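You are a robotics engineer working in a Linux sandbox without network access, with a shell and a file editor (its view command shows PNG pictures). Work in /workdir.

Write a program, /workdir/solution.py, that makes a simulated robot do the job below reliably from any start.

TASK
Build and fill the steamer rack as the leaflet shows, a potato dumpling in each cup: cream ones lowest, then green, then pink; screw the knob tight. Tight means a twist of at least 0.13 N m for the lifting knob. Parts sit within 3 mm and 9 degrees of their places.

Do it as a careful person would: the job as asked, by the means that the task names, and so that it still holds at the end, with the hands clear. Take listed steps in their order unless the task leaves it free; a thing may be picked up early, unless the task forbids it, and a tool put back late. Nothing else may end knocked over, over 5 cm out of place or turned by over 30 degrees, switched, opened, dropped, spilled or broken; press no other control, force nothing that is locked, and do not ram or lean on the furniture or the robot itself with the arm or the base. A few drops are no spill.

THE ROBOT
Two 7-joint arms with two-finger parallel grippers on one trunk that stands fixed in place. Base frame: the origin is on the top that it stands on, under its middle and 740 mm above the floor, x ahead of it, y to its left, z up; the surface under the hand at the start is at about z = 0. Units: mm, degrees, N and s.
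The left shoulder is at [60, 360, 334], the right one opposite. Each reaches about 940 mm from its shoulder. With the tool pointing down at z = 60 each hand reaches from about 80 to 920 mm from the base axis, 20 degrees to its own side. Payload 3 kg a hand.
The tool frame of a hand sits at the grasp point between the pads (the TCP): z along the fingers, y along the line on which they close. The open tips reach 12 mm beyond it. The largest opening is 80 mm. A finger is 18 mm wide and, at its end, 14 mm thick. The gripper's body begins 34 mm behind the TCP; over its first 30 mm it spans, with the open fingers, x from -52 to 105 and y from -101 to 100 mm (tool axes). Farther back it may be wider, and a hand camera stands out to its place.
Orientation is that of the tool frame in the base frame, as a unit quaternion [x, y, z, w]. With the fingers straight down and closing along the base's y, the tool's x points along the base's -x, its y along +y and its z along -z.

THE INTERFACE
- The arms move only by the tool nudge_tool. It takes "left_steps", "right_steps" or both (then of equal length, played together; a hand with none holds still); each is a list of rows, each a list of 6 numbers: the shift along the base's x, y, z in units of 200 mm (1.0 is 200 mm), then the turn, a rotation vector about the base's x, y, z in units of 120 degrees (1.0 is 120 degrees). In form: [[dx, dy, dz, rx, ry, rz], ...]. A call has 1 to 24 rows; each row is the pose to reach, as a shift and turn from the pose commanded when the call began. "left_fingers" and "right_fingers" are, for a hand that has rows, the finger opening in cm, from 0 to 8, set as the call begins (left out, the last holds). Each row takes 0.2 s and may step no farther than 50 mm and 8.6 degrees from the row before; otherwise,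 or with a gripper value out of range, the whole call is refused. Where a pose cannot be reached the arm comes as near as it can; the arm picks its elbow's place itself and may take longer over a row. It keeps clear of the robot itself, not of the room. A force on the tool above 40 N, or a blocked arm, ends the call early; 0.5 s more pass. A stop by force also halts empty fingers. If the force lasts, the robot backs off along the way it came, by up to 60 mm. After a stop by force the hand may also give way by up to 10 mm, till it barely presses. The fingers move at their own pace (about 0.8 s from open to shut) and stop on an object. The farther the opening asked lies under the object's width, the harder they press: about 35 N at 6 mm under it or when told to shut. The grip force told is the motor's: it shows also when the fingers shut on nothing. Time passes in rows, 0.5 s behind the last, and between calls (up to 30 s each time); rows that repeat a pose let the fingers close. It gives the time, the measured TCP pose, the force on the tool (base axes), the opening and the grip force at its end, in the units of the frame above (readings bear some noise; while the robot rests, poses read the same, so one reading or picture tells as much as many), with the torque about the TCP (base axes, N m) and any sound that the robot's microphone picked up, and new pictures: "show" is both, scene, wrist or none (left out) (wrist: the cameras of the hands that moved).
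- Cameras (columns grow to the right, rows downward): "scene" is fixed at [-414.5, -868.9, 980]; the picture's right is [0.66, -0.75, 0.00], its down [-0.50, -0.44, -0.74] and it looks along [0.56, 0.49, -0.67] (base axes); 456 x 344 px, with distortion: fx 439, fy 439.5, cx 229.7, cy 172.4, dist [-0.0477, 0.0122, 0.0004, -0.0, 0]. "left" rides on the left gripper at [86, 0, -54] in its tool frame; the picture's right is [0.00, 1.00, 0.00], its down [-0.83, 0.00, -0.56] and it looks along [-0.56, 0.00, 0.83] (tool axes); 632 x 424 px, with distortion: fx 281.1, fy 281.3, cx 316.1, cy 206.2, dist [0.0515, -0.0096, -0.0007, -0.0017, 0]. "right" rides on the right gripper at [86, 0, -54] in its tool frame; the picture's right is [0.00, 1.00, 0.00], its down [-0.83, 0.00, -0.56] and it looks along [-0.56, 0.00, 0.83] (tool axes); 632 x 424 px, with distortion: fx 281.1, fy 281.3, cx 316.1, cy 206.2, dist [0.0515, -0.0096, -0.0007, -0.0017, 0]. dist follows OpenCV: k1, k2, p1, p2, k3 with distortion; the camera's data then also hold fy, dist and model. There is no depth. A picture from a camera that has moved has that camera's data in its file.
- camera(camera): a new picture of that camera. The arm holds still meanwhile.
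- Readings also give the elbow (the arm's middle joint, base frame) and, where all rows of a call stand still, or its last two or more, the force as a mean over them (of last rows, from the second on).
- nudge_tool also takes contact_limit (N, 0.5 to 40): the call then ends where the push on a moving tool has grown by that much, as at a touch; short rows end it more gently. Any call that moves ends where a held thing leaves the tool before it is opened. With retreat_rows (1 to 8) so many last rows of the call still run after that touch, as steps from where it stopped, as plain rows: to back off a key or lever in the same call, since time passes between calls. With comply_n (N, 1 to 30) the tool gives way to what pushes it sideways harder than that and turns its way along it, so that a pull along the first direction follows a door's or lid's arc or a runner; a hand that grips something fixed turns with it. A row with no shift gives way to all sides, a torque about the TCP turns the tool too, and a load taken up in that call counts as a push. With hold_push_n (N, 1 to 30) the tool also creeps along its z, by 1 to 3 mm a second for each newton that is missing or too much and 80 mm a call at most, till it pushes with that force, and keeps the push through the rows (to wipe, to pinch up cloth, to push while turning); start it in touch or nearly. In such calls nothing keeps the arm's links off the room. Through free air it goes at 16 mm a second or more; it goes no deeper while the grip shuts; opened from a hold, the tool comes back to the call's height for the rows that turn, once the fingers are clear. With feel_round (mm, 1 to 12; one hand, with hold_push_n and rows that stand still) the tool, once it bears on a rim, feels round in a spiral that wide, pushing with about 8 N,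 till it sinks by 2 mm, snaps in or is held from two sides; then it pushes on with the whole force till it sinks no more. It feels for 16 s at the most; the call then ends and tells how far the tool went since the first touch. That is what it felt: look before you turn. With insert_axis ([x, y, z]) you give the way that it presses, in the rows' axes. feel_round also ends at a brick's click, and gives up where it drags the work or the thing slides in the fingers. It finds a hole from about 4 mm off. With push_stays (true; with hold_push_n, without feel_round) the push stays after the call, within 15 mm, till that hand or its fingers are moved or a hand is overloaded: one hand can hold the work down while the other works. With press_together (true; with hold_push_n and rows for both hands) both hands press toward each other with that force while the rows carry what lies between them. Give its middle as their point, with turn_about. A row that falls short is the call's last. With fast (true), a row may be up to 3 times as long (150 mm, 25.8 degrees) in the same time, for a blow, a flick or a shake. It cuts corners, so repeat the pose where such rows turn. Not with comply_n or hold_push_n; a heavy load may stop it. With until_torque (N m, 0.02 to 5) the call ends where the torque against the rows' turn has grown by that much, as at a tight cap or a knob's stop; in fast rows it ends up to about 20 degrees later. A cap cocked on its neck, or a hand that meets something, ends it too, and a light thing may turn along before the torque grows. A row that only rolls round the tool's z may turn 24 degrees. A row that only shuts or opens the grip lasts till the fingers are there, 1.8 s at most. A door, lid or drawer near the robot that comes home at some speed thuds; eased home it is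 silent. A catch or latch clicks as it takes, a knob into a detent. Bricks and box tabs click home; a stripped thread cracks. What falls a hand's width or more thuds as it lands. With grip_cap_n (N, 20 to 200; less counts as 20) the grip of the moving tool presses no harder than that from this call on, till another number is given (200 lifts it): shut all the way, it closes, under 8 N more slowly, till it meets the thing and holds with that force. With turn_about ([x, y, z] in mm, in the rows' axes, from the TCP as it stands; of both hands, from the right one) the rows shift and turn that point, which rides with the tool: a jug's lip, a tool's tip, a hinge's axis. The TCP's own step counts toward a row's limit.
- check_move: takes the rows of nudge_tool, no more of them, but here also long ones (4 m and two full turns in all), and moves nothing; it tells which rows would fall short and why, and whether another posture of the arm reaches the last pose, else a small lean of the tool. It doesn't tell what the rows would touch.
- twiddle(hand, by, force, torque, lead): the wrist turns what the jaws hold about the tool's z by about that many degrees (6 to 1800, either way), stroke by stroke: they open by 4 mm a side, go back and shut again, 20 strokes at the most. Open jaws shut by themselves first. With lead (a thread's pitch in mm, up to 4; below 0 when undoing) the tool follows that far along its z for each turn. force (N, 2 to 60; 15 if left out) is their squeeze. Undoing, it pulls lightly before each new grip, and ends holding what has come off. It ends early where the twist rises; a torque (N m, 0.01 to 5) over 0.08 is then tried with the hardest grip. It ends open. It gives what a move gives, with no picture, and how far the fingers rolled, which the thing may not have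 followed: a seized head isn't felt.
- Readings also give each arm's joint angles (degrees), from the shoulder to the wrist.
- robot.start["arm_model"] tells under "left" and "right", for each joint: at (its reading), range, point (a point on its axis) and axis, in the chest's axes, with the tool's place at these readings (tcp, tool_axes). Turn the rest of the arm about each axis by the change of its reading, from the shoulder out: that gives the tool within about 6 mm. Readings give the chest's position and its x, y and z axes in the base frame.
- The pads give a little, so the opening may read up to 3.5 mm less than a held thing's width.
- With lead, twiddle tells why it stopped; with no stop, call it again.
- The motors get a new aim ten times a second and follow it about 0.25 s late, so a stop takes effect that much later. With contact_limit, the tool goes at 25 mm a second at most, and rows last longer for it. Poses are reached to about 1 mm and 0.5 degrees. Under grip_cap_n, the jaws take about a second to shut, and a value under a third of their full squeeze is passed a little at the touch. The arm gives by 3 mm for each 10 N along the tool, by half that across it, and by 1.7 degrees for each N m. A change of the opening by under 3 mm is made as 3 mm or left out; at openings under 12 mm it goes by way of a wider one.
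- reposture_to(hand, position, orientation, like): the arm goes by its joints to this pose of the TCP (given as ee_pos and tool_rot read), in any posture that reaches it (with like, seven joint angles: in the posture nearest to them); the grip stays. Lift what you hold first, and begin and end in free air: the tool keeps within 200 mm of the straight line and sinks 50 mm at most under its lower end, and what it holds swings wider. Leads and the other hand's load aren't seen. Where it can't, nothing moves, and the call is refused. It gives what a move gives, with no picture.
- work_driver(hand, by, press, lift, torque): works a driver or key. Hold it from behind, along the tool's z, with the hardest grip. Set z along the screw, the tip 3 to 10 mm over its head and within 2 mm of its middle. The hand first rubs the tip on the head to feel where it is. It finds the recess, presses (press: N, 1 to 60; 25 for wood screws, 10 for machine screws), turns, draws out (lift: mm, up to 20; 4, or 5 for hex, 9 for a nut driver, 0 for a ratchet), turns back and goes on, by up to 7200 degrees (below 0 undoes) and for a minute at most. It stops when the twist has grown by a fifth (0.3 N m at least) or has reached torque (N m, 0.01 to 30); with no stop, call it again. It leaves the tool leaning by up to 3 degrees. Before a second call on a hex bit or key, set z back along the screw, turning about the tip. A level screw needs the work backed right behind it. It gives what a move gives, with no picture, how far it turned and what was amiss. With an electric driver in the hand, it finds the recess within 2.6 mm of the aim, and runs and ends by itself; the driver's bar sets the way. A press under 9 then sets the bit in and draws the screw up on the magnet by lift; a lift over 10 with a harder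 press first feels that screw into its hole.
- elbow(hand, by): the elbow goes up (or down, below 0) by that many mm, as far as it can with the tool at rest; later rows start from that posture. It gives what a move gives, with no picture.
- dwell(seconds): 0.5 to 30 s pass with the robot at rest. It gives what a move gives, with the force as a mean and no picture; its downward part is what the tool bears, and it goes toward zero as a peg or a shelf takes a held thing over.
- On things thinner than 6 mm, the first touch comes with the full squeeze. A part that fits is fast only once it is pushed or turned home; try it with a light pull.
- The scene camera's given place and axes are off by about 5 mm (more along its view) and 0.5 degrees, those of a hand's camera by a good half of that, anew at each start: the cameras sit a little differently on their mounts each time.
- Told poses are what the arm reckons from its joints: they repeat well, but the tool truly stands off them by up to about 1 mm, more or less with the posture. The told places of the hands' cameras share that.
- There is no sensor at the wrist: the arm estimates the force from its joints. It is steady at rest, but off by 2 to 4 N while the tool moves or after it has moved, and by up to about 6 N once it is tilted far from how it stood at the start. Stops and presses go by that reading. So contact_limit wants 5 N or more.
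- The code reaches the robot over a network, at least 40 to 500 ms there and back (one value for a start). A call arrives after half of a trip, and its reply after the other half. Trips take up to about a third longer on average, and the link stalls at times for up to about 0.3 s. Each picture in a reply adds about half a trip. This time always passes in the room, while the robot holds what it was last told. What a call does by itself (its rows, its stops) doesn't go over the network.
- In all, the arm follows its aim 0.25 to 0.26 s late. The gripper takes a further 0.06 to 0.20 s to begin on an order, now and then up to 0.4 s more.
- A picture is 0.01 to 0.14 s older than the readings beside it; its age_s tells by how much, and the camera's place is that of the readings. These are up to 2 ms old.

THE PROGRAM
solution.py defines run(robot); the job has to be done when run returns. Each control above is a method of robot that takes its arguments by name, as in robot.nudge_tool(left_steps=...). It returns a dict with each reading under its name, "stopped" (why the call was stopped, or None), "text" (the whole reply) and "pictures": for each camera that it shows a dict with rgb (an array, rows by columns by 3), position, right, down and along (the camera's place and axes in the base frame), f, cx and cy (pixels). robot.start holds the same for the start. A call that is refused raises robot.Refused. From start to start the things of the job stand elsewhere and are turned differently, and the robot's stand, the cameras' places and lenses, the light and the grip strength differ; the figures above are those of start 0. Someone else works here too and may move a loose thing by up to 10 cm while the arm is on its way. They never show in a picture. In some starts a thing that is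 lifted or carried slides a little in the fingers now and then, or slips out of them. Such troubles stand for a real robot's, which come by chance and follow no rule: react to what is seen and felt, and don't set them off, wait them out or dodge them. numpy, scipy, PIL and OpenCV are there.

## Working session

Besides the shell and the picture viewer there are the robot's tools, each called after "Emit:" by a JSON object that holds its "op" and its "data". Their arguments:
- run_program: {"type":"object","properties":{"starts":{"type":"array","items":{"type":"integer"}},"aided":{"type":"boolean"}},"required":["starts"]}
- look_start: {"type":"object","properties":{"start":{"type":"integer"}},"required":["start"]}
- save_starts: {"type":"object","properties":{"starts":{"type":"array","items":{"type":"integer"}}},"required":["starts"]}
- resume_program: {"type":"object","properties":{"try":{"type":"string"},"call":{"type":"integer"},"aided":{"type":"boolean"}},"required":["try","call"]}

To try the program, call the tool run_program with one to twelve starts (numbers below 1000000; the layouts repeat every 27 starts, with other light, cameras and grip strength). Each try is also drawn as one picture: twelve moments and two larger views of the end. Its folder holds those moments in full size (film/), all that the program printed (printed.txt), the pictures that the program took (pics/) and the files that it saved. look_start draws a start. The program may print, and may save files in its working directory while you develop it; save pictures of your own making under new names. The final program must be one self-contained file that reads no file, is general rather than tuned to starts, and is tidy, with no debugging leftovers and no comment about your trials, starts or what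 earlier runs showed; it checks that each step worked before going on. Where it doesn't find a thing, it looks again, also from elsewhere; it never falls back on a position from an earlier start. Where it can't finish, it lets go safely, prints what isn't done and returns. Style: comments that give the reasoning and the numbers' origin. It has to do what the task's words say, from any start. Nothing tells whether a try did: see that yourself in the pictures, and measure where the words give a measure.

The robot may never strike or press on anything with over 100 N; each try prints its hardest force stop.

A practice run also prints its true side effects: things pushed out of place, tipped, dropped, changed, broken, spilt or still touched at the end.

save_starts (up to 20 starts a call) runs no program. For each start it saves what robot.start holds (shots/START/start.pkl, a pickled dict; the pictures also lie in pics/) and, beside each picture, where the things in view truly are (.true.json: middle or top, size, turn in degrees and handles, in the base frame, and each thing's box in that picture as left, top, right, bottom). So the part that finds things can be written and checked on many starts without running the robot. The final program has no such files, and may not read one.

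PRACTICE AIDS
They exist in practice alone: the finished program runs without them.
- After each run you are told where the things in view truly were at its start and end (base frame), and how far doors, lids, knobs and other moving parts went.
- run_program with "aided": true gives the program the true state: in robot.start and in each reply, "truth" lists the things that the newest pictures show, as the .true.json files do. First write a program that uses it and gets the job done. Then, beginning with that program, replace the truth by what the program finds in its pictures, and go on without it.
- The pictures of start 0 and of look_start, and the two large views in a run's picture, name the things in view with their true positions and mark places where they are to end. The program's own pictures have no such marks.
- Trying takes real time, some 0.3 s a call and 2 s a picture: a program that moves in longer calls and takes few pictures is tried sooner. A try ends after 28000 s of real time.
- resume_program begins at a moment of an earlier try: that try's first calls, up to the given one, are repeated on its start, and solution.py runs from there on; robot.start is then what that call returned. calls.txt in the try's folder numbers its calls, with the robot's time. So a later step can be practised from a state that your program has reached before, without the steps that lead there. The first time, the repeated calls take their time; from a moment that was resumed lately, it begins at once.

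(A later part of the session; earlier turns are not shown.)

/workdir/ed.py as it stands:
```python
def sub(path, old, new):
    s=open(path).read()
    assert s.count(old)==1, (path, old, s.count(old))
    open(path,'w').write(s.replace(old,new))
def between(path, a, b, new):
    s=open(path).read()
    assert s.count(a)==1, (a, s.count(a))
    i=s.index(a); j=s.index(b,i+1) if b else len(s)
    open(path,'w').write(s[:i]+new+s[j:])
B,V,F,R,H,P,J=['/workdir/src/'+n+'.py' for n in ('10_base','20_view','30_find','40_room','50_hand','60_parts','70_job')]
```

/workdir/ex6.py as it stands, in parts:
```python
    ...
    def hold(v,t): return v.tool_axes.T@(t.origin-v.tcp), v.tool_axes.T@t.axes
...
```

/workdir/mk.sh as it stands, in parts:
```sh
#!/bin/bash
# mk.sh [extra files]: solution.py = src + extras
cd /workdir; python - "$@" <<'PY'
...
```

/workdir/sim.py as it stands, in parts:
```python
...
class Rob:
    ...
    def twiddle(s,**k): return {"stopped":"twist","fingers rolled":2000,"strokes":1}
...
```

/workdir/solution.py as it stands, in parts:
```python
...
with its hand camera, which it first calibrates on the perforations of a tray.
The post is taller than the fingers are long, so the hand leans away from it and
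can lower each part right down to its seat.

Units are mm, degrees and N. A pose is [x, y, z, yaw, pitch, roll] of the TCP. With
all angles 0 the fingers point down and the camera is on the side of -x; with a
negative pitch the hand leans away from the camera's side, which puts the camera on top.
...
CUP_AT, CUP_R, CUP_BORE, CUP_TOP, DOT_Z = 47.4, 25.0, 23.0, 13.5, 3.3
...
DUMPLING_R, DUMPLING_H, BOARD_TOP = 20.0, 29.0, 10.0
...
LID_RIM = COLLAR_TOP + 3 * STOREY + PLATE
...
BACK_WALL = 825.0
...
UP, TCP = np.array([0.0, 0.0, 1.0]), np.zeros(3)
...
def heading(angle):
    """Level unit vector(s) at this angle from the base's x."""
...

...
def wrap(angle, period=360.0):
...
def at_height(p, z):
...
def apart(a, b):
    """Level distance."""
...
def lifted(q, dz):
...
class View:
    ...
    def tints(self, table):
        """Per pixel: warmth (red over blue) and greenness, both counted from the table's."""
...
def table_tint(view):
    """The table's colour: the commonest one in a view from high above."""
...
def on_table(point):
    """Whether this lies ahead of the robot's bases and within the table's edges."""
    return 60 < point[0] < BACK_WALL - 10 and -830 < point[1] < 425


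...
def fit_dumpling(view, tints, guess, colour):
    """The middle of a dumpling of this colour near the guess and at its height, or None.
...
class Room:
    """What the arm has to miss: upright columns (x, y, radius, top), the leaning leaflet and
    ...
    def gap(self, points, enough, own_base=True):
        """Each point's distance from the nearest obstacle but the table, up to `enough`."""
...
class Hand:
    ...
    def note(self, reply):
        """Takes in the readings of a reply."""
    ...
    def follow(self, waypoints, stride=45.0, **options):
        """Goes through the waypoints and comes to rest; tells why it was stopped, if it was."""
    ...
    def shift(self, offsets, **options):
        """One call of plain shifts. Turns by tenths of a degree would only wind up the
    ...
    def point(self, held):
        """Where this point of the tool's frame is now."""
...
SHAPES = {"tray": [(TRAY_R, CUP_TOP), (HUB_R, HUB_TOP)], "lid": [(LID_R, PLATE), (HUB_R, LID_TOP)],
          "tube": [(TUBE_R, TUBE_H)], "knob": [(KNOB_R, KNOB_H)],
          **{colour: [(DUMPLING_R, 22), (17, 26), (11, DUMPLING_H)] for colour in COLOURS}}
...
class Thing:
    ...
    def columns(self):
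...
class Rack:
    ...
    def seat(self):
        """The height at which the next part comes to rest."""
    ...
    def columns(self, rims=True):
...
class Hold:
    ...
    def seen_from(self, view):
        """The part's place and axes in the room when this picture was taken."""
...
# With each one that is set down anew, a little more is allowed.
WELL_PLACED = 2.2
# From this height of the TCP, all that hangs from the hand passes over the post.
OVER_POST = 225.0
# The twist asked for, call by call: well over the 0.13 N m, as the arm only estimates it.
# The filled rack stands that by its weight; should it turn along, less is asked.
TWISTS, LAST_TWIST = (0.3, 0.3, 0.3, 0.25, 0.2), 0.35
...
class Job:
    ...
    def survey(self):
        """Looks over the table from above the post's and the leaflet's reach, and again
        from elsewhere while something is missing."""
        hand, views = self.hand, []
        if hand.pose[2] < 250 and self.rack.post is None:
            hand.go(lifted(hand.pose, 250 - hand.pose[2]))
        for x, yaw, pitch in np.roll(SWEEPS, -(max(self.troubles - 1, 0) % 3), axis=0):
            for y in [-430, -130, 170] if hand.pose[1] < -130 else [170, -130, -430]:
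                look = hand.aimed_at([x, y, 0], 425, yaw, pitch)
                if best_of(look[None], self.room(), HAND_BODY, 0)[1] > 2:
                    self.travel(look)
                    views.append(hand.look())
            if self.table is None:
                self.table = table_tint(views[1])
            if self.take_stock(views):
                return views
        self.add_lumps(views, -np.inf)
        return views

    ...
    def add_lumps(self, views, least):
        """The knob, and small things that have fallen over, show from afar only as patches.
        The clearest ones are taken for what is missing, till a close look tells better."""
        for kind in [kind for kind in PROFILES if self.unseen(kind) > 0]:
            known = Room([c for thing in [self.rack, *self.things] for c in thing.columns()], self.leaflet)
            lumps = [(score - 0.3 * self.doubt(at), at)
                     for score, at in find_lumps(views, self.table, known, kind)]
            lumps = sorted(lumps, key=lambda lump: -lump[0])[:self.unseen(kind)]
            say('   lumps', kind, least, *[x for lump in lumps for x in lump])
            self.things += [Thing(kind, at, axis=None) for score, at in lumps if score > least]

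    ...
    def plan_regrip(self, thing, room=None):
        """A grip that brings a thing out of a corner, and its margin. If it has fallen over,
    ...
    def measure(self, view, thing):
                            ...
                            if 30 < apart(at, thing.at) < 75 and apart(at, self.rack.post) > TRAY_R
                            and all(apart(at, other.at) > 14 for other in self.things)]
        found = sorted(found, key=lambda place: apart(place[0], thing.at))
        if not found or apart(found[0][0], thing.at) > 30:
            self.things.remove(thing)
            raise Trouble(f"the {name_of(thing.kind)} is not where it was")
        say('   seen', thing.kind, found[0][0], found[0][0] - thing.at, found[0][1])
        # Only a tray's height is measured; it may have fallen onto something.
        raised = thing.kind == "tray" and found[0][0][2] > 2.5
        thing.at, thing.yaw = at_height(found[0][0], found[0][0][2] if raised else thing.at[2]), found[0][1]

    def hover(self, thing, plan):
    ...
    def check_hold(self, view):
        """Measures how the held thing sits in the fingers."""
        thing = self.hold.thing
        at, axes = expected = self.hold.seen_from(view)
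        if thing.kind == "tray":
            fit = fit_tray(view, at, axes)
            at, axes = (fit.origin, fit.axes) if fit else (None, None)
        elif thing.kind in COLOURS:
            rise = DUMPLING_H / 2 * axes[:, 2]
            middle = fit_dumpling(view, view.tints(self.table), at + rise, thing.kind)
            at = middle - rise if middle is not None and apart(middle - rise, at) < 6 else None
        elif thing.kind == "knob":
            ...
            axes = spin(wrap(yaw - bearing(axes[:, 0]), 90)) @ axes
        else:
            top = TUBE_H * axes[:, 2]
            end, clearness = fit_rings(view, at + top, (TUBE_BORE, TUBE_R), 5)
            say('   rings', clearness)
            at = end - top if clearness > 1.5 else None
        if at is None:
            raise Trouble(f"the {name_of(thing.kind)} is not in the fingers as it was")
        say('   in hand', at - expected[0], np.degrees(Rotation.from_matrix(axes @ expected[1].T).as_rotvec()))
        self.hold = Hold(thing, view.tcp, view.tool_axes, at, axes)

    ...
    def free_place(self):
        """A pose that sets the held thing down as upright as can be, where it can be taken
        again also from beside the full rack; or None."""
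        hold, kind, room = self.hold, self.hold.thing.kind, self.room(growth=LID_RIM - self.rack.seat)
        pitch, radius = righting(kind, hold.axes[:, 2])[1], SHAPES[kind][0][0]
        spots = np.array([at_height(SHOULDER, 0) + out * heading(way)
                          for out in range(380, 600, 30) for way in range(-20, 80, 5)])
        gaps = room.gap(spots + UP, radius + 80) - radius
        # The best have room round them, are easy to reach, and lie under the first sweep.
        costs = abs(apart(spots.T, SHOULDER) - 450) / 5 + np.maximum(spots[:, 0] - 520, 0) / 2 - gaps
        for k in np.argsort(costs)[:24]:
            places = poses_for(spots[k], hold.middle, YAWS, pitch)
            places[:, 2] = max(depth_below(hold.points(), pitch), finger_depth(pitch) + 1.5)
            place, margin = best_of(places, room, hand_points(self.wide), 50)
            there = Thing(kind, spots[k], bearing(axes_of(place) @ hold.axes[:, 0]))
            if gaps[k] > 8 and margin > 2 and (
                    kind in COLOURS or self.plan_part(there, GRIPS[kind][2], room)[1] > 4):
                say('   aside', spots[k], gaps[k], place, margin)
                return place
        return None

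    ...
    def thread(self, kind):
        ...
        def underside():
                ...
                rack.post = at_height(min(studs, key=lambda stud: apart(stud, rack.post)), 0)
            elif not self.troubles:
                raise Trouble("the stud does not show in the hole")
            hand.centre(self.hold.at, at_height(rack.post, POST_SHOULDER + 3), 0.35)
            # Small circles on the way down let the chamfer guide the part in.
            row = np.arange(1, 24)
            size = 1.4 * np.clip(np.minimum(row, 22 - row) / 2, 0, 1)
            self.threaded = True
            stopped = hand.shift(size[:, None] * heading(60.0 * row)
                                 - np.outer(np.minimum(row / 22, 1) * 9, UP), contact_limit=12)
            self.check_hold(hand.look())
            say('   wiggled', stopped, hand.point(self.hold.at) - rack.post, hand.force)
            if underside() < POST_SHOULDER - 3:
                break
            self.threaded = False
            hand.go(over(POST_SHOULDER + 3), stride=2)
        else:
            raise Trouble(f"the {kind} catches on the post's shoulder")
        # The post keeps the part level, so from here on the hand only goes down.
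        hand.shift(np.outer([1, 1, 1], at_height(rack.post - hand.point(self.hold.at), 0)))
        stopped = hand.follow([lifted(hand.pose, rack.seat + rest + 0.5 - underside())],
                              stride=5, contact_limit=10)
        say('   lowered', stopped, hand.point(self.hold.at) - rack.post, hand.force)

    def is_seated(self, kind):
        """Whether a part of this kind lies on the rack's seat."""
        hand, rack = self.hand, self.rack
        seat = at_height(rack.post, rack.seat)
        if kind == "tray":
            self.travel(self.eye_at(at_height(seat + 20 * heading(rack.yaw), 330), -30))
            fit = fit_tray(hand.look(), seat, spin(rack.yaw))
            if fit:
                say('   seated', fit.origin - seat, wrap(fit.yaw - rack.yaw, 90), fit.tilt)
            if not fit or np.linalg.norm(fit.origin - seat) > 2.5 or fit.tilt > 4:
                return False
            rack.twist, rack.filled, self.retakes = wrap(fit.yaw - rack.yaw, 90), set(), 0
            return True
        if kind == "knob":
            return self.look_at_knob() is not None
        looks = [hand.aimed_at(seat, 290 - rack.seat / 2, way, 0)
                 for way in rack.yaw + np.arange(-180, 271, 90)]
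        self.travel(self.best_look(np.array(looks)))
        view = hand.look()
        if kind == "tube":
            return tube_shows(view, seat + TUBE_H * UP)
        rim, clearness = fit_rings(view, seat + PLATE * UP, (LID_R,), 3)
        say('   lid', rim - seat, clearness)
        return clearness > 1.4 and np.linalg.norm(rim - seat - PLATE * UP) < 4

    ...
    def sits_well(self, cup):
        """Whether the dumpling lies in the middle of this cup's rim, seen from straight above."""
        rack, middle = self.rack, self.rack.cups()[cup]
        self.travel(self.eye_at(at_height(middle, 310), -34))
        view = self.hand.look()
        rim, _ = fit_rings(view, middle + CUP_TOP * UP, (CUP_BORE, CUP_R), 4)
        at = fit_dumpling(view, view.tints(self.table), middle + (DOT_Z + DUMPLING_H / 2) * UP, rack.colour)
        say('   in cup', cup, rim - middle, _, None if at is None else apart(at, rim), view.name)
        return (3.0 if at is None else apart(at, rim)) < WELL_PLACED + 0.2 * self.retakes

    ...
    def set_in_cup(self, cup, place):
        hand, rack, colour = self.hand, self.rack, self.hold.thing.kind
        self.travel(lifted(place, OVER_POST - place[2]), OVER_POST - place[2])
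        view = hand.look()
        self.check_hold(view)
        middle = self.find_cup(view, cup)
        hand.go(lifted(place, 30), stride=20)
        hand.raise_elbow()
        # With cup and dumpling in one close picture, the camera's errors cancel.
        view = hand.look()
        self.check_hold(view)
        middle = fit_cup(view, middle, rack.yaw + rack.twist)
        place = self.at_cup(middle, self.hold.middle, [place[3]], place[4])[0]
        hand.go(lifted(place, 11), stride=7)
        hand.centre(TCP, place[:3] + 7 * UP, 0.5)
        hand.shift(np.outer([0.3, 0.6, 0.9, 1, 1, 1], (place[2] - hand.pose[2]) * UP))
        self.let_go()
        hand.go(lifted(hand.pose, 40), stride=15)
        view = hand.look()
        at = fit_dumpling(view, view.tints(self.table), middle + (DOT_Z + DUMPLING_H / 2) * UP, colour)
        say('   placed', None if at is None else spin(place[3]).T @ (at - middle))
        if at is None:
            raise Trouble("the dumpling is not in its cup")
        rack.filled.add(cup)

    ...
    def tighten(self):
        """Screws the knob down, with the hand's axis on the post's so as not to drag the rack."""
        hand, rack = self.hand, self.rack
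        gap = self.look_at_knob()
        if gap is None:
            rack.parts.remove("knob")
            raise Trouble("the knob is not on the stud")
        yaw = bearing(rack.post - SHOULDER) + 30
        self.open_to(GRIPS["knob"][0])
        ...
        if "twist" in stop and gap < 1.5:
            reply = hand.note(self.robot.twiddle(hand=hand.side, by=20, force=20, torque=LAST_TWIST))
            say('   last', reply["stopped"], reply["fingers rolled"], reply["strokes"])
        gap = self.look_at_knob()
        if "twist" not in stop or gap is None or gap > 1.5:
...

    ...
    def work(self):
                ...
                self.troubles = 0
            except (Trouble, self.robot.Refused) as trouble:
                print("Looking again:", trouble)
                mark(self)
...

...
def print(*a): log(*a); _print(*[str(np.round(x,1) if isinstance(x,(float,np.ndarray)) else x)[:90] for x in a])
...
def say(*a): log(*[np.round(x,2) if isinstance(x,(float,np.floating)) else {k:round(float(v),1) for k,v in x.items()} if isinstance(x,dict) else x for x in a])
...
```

```bash
cd /workdir; cat > e2.py <<'EOF'
from ed import *
sub(F,'''    """Whether this lies ahead of the robot's bases and within the table's edges."""
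    return 60 < point[0] < BACK_WALL - 10''','''    """Whether this lies ahead of the robot's bases and within the table's edges."""
    return 60 < point[0] < BACK_WALL - 30''')
sub(B,'''The post is taller than the fingers are long, so the hand leans away from it and
can lower each part right down to its seat.
''','''The post is taller than the fingers are long, so the hand leans away from it and
lowers each part to or near its seat. Each step is checked in a picture. When one
has not worked, the program looks at everything anew, stands up what has fallen
over, and goes on from what the rack then shows.
''')
sub(J,'''            stopped = hand.shift(size[:, None] * heading(60.0 * row)
                                 - np.outer(np.minimum(row / 22, 1) * 9, UP), contact_limit=12)
''','''            hand.shift(size[:, None] * heading(60.0 * row) - np.outer(np.minimum(row / 22, 1) * 9, UP),
                       contact_limit=12)
''')
sub(J,"say('   wiggled', stopped, ","say('   wiggled', ")
sub(J,'''        stopped = hand.follow([lifted(hand.pose, rack.seat + rest + 0.5 - underside())],
                              stride=5, contact_limit=10)
''','''        hand.follow([lifted(hand.pose, rack.seat + rest + 0.5 - underside())], stride=5, contact_limit=10)
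''')
sub(J,"say('   lowered', stopped, ","say('   lowered', ")
sub(J,'''            reply = hand.note(self.robot.twiddle(hand=hand.side, by=20, force=20, torque=LAST_TWIST))
            say('   last', reply["stopped"], reply["fingers rolled"], reply["strokes"])
''','''            hand.note(self.robot.twiddle(hand=hand.side, by=20, force=20, torque=LAST_TWIST))
''')
sub(J,'''            except (Trouble, self.robot.Refused) as trouble:
''','''            # A fit to a picture that shows nothing of use ends in a ValueError.
            except (Trouble, self.robot.Refused, ValueError) as trouble:
''')
sub(J,"table_tint(views[1])","table_tint(views[len(views) // 2])")
EOF
python3 e2.py; cat > final.sh <<'EOF'
#!/bin/bash
# clean build: src without the development lines
cd /workdir; ./mk.sh; sed -i -E '/^\s*(say|mark)\(/d' solution.py
python3 - <<'PY'
import re
s=open('/workdir/solution.py').read()
s=re.sub(r'\n*(\n# -{60,} )',r'\n\n\1',s).rstrip()+'\n'
open('/workdir/solution.py','w').write(s)
compile(s,'solution.py','exec')
PY
EOF
chmod +x final.sh; cat mk.sh; ./final.sh; grep -n "say(\|mark(\|truth\|pickle\|\.name" solution.py; python3 -m pyflakes solution.py 2>&1 | head; awk 'length>105' solution.py | wc -l; wc solution.py; grep -n -B3 -A1 "^# -----" solution.py | head -50
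python3 - <<'EOF'
import ast
s=open('/workdir/solution.py').read(); t=ast.parse(s)
import re
names=[n.name for n in ast.walk(t) if isinstance(n,(ast.FunctionDef,ast.ClassDef))]+[x.id for n in t.body if isinstance(n,ast.Assign) for tg in n.targets for x in ast.walk(tg) if isinstance(x,ast.Name)]
print('unused',[n for n in set(names) if len(re.findall(r'\b'+n+r'\b',s))<2])
for f in [n for n in ast.walk(t) if isinstance(n,ast.FunctionDef)]:
    st={x.id for x in ast.walk(f) if isinstance(x,ast.Name) and isinstance(x.ctx,ast.Store)}|{a.arg for a in f.args.args}; ld={x.id for x in ast.walk(f) if isinstance(x,ast.Name) and isinstance(x.ctx,ast.Load)}
    if st-ld-{'_','self'}: print(f.name,st-ld)
EOF
```

```text
#!/bin/bash
# mk.sh [extra files]: solution.py = src + extras
cd /workdir; python - "$@" <<'PY'
import glob,sys
parts=[open(f).read().rstrip('\n')+'\n' for f in sorted(glob.glob('src/[0-9]*.py'))+sys.argv[1:]]
open('solution.py','w').write('\n\n'.join(parts))
PY
python -m py_compile solution.py
python3.13: No module named pyflakes
5
  2410  15047 119975 solution.py
125-    return np.vstack([ring(radius, z, 30) for radius, z in PROFILES[kind]])
126-
127-
128:# ---------------------------------------------------------------- pictures
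129-
--
227-    return np.median(bluer, axis=0)
228-
229-
230:# ---------------------------------------------------------------- finding things
231-# Tints counted from the table's blue: steel has a warmth of 0.15 to 0.4, wood and
--
849-    return centre, yaw
850-
851-
852:# ---------------------------------------------------------------- the arm in the room
853-
--
1028-    return poses[best], margin[best]
1029-
1030-
1031:# ---------------------------------------------------------------- moving the hand
1032-
--
1243-            self.raise_elbow()
1244-
1245-
1246:# ---------------------------------------------------------------- what is where
1247-
--
1398-    return kind + " dumpling" if kind in COLOURS else kind.replace("twist", "knob's tightening")
1399-
1400-
1401:# ---------------------------------------------------------------- the job
1402-Traceback (most recent call last):
  File "<stdin>", line 5, in <module>
  File "solution.py", line 2093
    if not fit or np.linalg.norm(fit.origin - seat) > 2.5 or fit.tilt > 4:
    ^^
IndentationError: expected an indented block after 'if' statement on line 2092
Traceback (most recent call last):
  File "<stdin>", line 2, in <module>
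IndentationError: expected an indented block after 'if' statement on line 2092
```

```bash
cd /workdir; cat > e3.py <<'EOF'
from ed import *
sub(J,'''            if fit:
                say('   seated', fit.origin - seat, wrap(fit.yaw - rack.yaw, 90), fit.tilt)
''','''            say('   seated', *([fit.origin - seat, wrap(fit.yaw - rack.yaw, 90), fit.tilt] if fit else []))
''')
EOF
python3 e3.py; cat > lint.py <<'EOF'
import ast,re
s=open('/workdir/solution.py').read(); t=ast.parse(s)
names=[n.name for n in ast.walk(t) if isinstance(n,(ast.FunctionDef,ast.ClassDef))]+[x.id for n in t.body if isinstance(n,ast.Assign) for tg in n.targets for x in ast.walk(tg) if isinstance(x,ast.Name)]
print('unused',[n for n in set(names) if len(re.findall(r'\b'+n+r'\b',s))<2])
for f in [n for n in ast.walk(t) if isinstance(n,ast.FunctionDef)]:
    st={x.id for x in ast.walk(f) if isinstance(x,ast.Name) and isinstance(x.ctx,ast.Store)}|{a.arg for a in f.args.args}; ld={x.id for x in ast.walk(f) if isinstance(x,ast.Name) and isinstance(x.ctx,ast.Load)}
    if st-ld-{'_','self'}: print(f.name,st-ld)
import builtins
known=set(dir(builtins))|{x.id for x in ast.walk(t) if isinstance(x,ast.Name) and isinstance(x.ctx,ast.Store)}|set(names)|{a.arg for a in ast.walk(t) if isinstance(a,ast.arg)}|{(a.asname or a.name) for a in ast.walk(t) if isinstance(a,ast.alias)}|{h.name for h in ast.walk(t) if isinstance(h,ast.ExceptHandler)}
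print('undefined',{x.id for x in ast.walk(t) if isinstance(x,ast.Name)}-known)
print('long',[(k+1,len(l)) for k,l in enumerate(s.split('\n')) if len(l)>105])
EOF
./final.sh; python3 lint.py; grep -n "say(\|mark(\|truth\|pickle\|\.name\b" solution.py
```

```text
unused []
check_hold {'expected'}
undefined set()
long [(1592, 107), (1820, 108), (1973, 108), (2083, 106), (2182, 108)]
```

```bash
cd /workdir; cat > e4.py <<'EOF'
from ed import *
sub(J,"at, axes = expected = self.hold.seen_from(view)","at, axes = self.hold.seen_from(view)")
sub(J,"at - expected[0], np.degrees(Rotation.from_matrix(axes @ expected[1].T).as_rotvec())","at - self.hold.seen_from(view)[0], np.degrees(Rotation.from_matrix(axes @ self.hold.seen_from(view)[1].T).as_rotvec())")
sub(J,'''            known = Room([c for thing in [self.rack, *self.things] for c in thing.columns()], self.leaflet)
''','''            known = Room([c for t in [self.rack, *self.things] for c in t.columns()], self.leaflet)
''')
sub(J,'''        raised = thing.kind == "tray" and found[0][0][2] > 2.5
        thing.at, thing.yaw = at_height(found[0][0], found[0][0][2] if raised else thing.at[2]), found[0][1]
''','''        at, thing.yaw = found[0]
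        thing.at = at if thing.kind == "tray" and at[2] > 2.5 else at_height(at, thing.at[2])
''')
sub(J,'''        gaps = room.gap(spots + UP, radius + 80) - radius''','''        gaps = room.gap(spots + UP, radius + 80) - radius''')
sub(J,'''        hold, kind, room = self.hold, self.hold.thing.kind, self.room(growth=LID_RIM - self.rack.seat)
''','''        hold, kind = self.hold, self.hold.thing.kind
        room = self.room(growth=LID_RIM - self.rack.seat)
''')
sub(J,'''        hand.follow([lifted(hand.pose, rack.seat + rest + 0.5 - underside())], stride=5, contact_limit=10)
''','''        hand.follow([lifted(hand.pose, rack.seat + rest + 0.5 - underside())],
                    stride=5, contact_limit=10)
''')
sub(J,'''        at = fit_dumpling(view, view.tints(self.table), middle + (DOT_Z + DUMPLING_H / 2) * UP, rack.colour)
''','''        at = fit_dumpling(view, view.tints(self.table), middle + IN_CUP, rack.colour)
''')
sub(J,"middle + (DOT_Z + DUMPLING_H / 2) * UP, colour)","middle + IN_CUP, colour)")
sub(J,'''WELL_PLACED = 2.2
''','''WELL_PLACED = 2.2
# A dumpling's middle, from the middle of its cup.
IN_CUP = (DOT_Z + DUMPLING_H / 2) * UP
''')
EOF
python3 e4.py; ./final.sh; python3 lint.py; sed -n 1968,1978p solution.py | awk 'length>100'
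```

```text
unused []
undefined set()
long [(1975, 108)]
            if apart(other.at, thing.at) < SHAPES[other.kind][0][0] + 60 and self.plan_regrip(other)[1] > 1:
```

```bash
cd /workdir; cat > e5.py <<'EOF'
from ed import *
sub(J,'''            if apart(other.at, thing.at) < SHAPES[other.kind][0][0] + 60 and self.plan_regrip(other)[1] > 1:
''','''            near = apart(other.at, thing.at) < SHAPES[other.kind][0][0] + 60
            if near and self.plan_regrip(other)[1] > 1:
''')
EOF
python3 e5.py; ./final.sh; python3 lint.py; cp solution.py final_065.py
```

```text
unused []
undefined set()
long []
```

Emit:
{"op": "run_program", "data": {"starts": [300]}}

```text
start 300: the program ran to its end; ended at 1821 s after 1053 calls; force stops 0; side effects: none; picture: runs/065_start300/film.png
truly, at the start (base frame, mm): steamer foot middle [379.0, -217.0, 94.0], turned -109.0 degrees; plain dumpling middle [255.0, -604.0, 25.0], turned -72.0 degrees; plain dumpling middle [392.0, -561.0, 25.0], turned -72.0 degrees; plain dumpling middle [324.0, -583.0, 25.0], turned -72.0 degrees; plain dumpling middle [214.0, -475.0, 25.0], turned -72.0 degrees; spinach dumpling middle [372.0, -496.0, 25.0], turned -72.0 degrees; spinach dumpling middle [330.0, -366.0, 25.0], turned -72.0 degrees; spinach dumpling middle [235.0, -540.0, 25.0], turned -72.0 degrees; spinach dumpling middle [303.0, -518.0, 25.0], turned -72.0 degrees; steamer tray middle [463.0, -27.0, 9.0], turned -95.0 degrees; beet dumpling middle [282.0, -453.0, 25.0], turned -72.0 degrees; beet dumpling middle [351.0, -431.0, 25.0], turned -72.0 degrees; beet dumpling middle [193.0, -410.0, 25.0], turned -72.0 degrees; beet dumpling middle [262.0, -388.0, 25.0], turned -72.0 degrees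; spacer tube middle [243.0, -264.0, 14.0], turned -109.0 degrees; drip cover middle [473.0, 187.0, 7.0], turned -101.0 degrees
truly, at the end (base frame, mm): steamer foot middle [380.0, -204.0, 94.0], turned -154.0 degrees; plain dumpling middle [364.0, -248.0, 41.0], turned -114.0 degrees; steamer tray middle [380.0, -204.0, 79.0], turned -154.0 degrees; spinach dumpling middle [365.0, -248.0, 87.0], turned -128.0 degrees; spinach dumpling middle [425.0, -220.0, 87.0], turned -48.0 degrees; steamer tray middle [380.0, -204.0, 33.0], turned -154.0 degrees; beet dumpling middle [335.0, -190.0, 133.0], turned 41.0 degrees; beet dumpling middle [364.0, -249.0, 133.0], turned -118.0 degrees; beet dumpling middle [424.0, -219.0, 133.0], turned -87.0 degrees; steamer tray middle [379.0, -205.0, 125.0], turned -64.0 degrees; drip cover middle [379.0, -204.0, 169.0], turned 115.0 degrees; lifting knob middle [380.0, -204.0, 190.0], turned 133.0 degrees; steamer leaflet middle [713.0, -262.0, 133.0], turned -91.0 degrees
Looking again: the green dumpling is not in the fingers as it was
Looking again: a move was cut short: stopped in row 5 (right hand): the held thing left the tool; the commanded pose is now the measured one
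```

View /workdir/runs/065_start300/film.png

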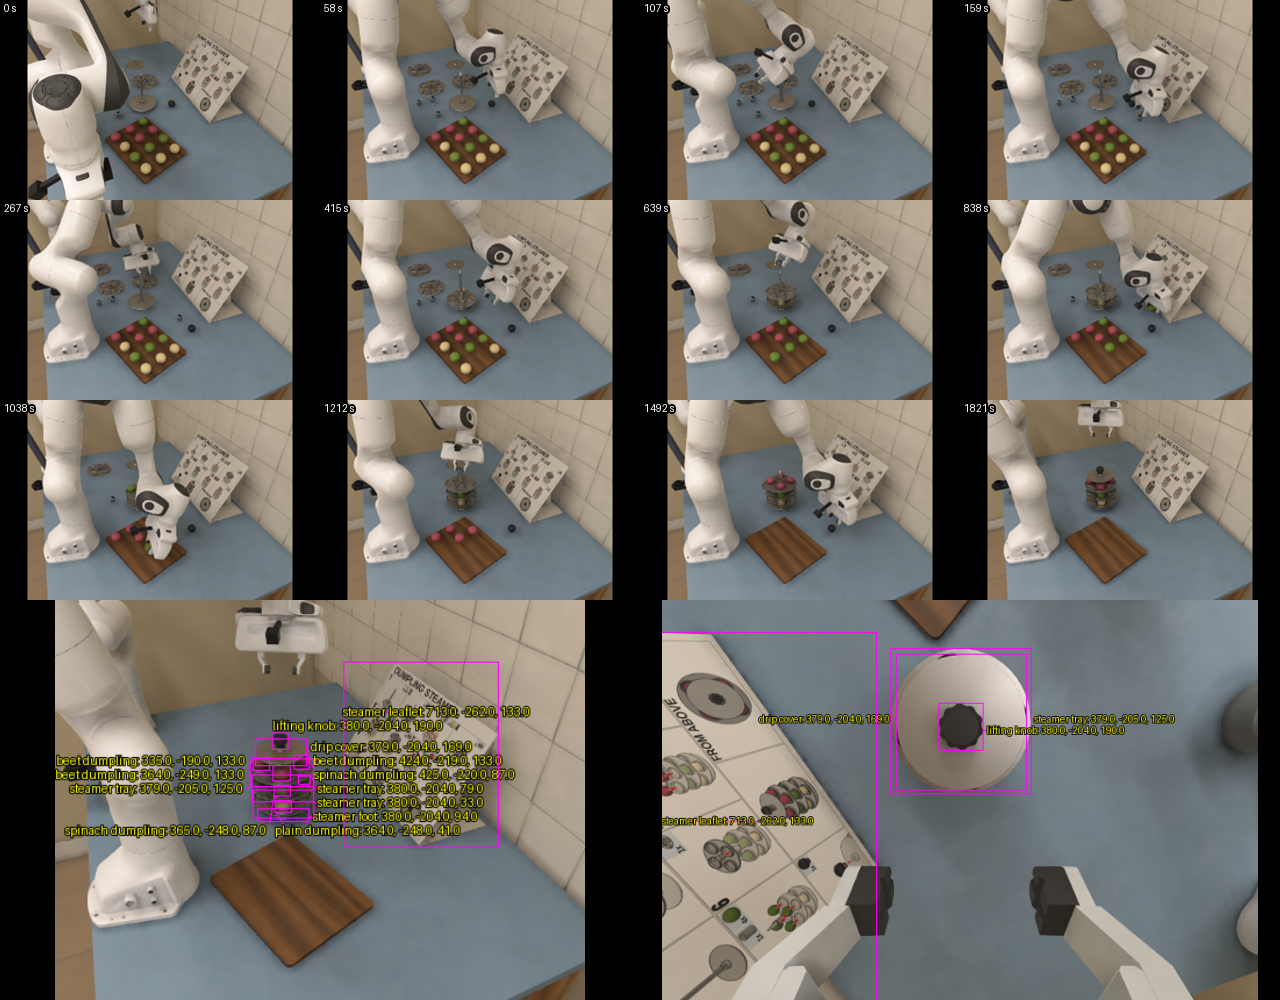

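```bash
cd /workdir; ls runs/065_start300 runs/065_start300/film | head -40; ls runs/065_start300/pics | tail -4; tail -12 runs/065_start300/calls.txt | cut -c1-260; cat t81.py
```

```text
runs/065_start300:
calls.txt
film
film.png
pics
printed.txt
solution.py

runs/065_start300/film:
00_0s.png
01_58s.png
02_107s.png
03_159s.png
04_267s.png
05_415s.png
06_639s.png
07_838s.png
08_1038s.png
09_1212s.png
10_1492s.png
11_1821s.png
992_right.json
992_right.png
996_right.json
996_right.png
1042 1769.7 s nudge_tool
1043 1770.9 s nudge_tool
1044 1772.2 s nudge_tool
1045 1773.4 s nudge_tool
1046 1799.5 s twiddle
1047 1812.8 s twiddle
1048 1813.0 s check_move
1049 1816.2 s nudge_tool
1050 1817.4 s elbow
1051 1817.5 s camera
1052 1817.8 s check_move
1053 1821.1 s nudge_tool
exec(open('t23.py').read().split("if __name__")[0])
for r in sorted(glob.glob('runs/'+sys.argv[1]+'*')):
    h=offs(r[5:]); o=sorted([(np.hypot(*v[-1][1]),v[-1][2]) for v in h.values()])[::-1]
    print(r[5:],len(o),'worst',' '.join('%.1f'%x[0] for x in o[:3]),'tilts',sorted(min(x[1],180-x[1]) for x in o)[-2:],'flipped',sum(x[1]>90 for x in o))
```

```bash
cd /workdir; ./mk.sh dbg.py
```

```text
(no output)
```

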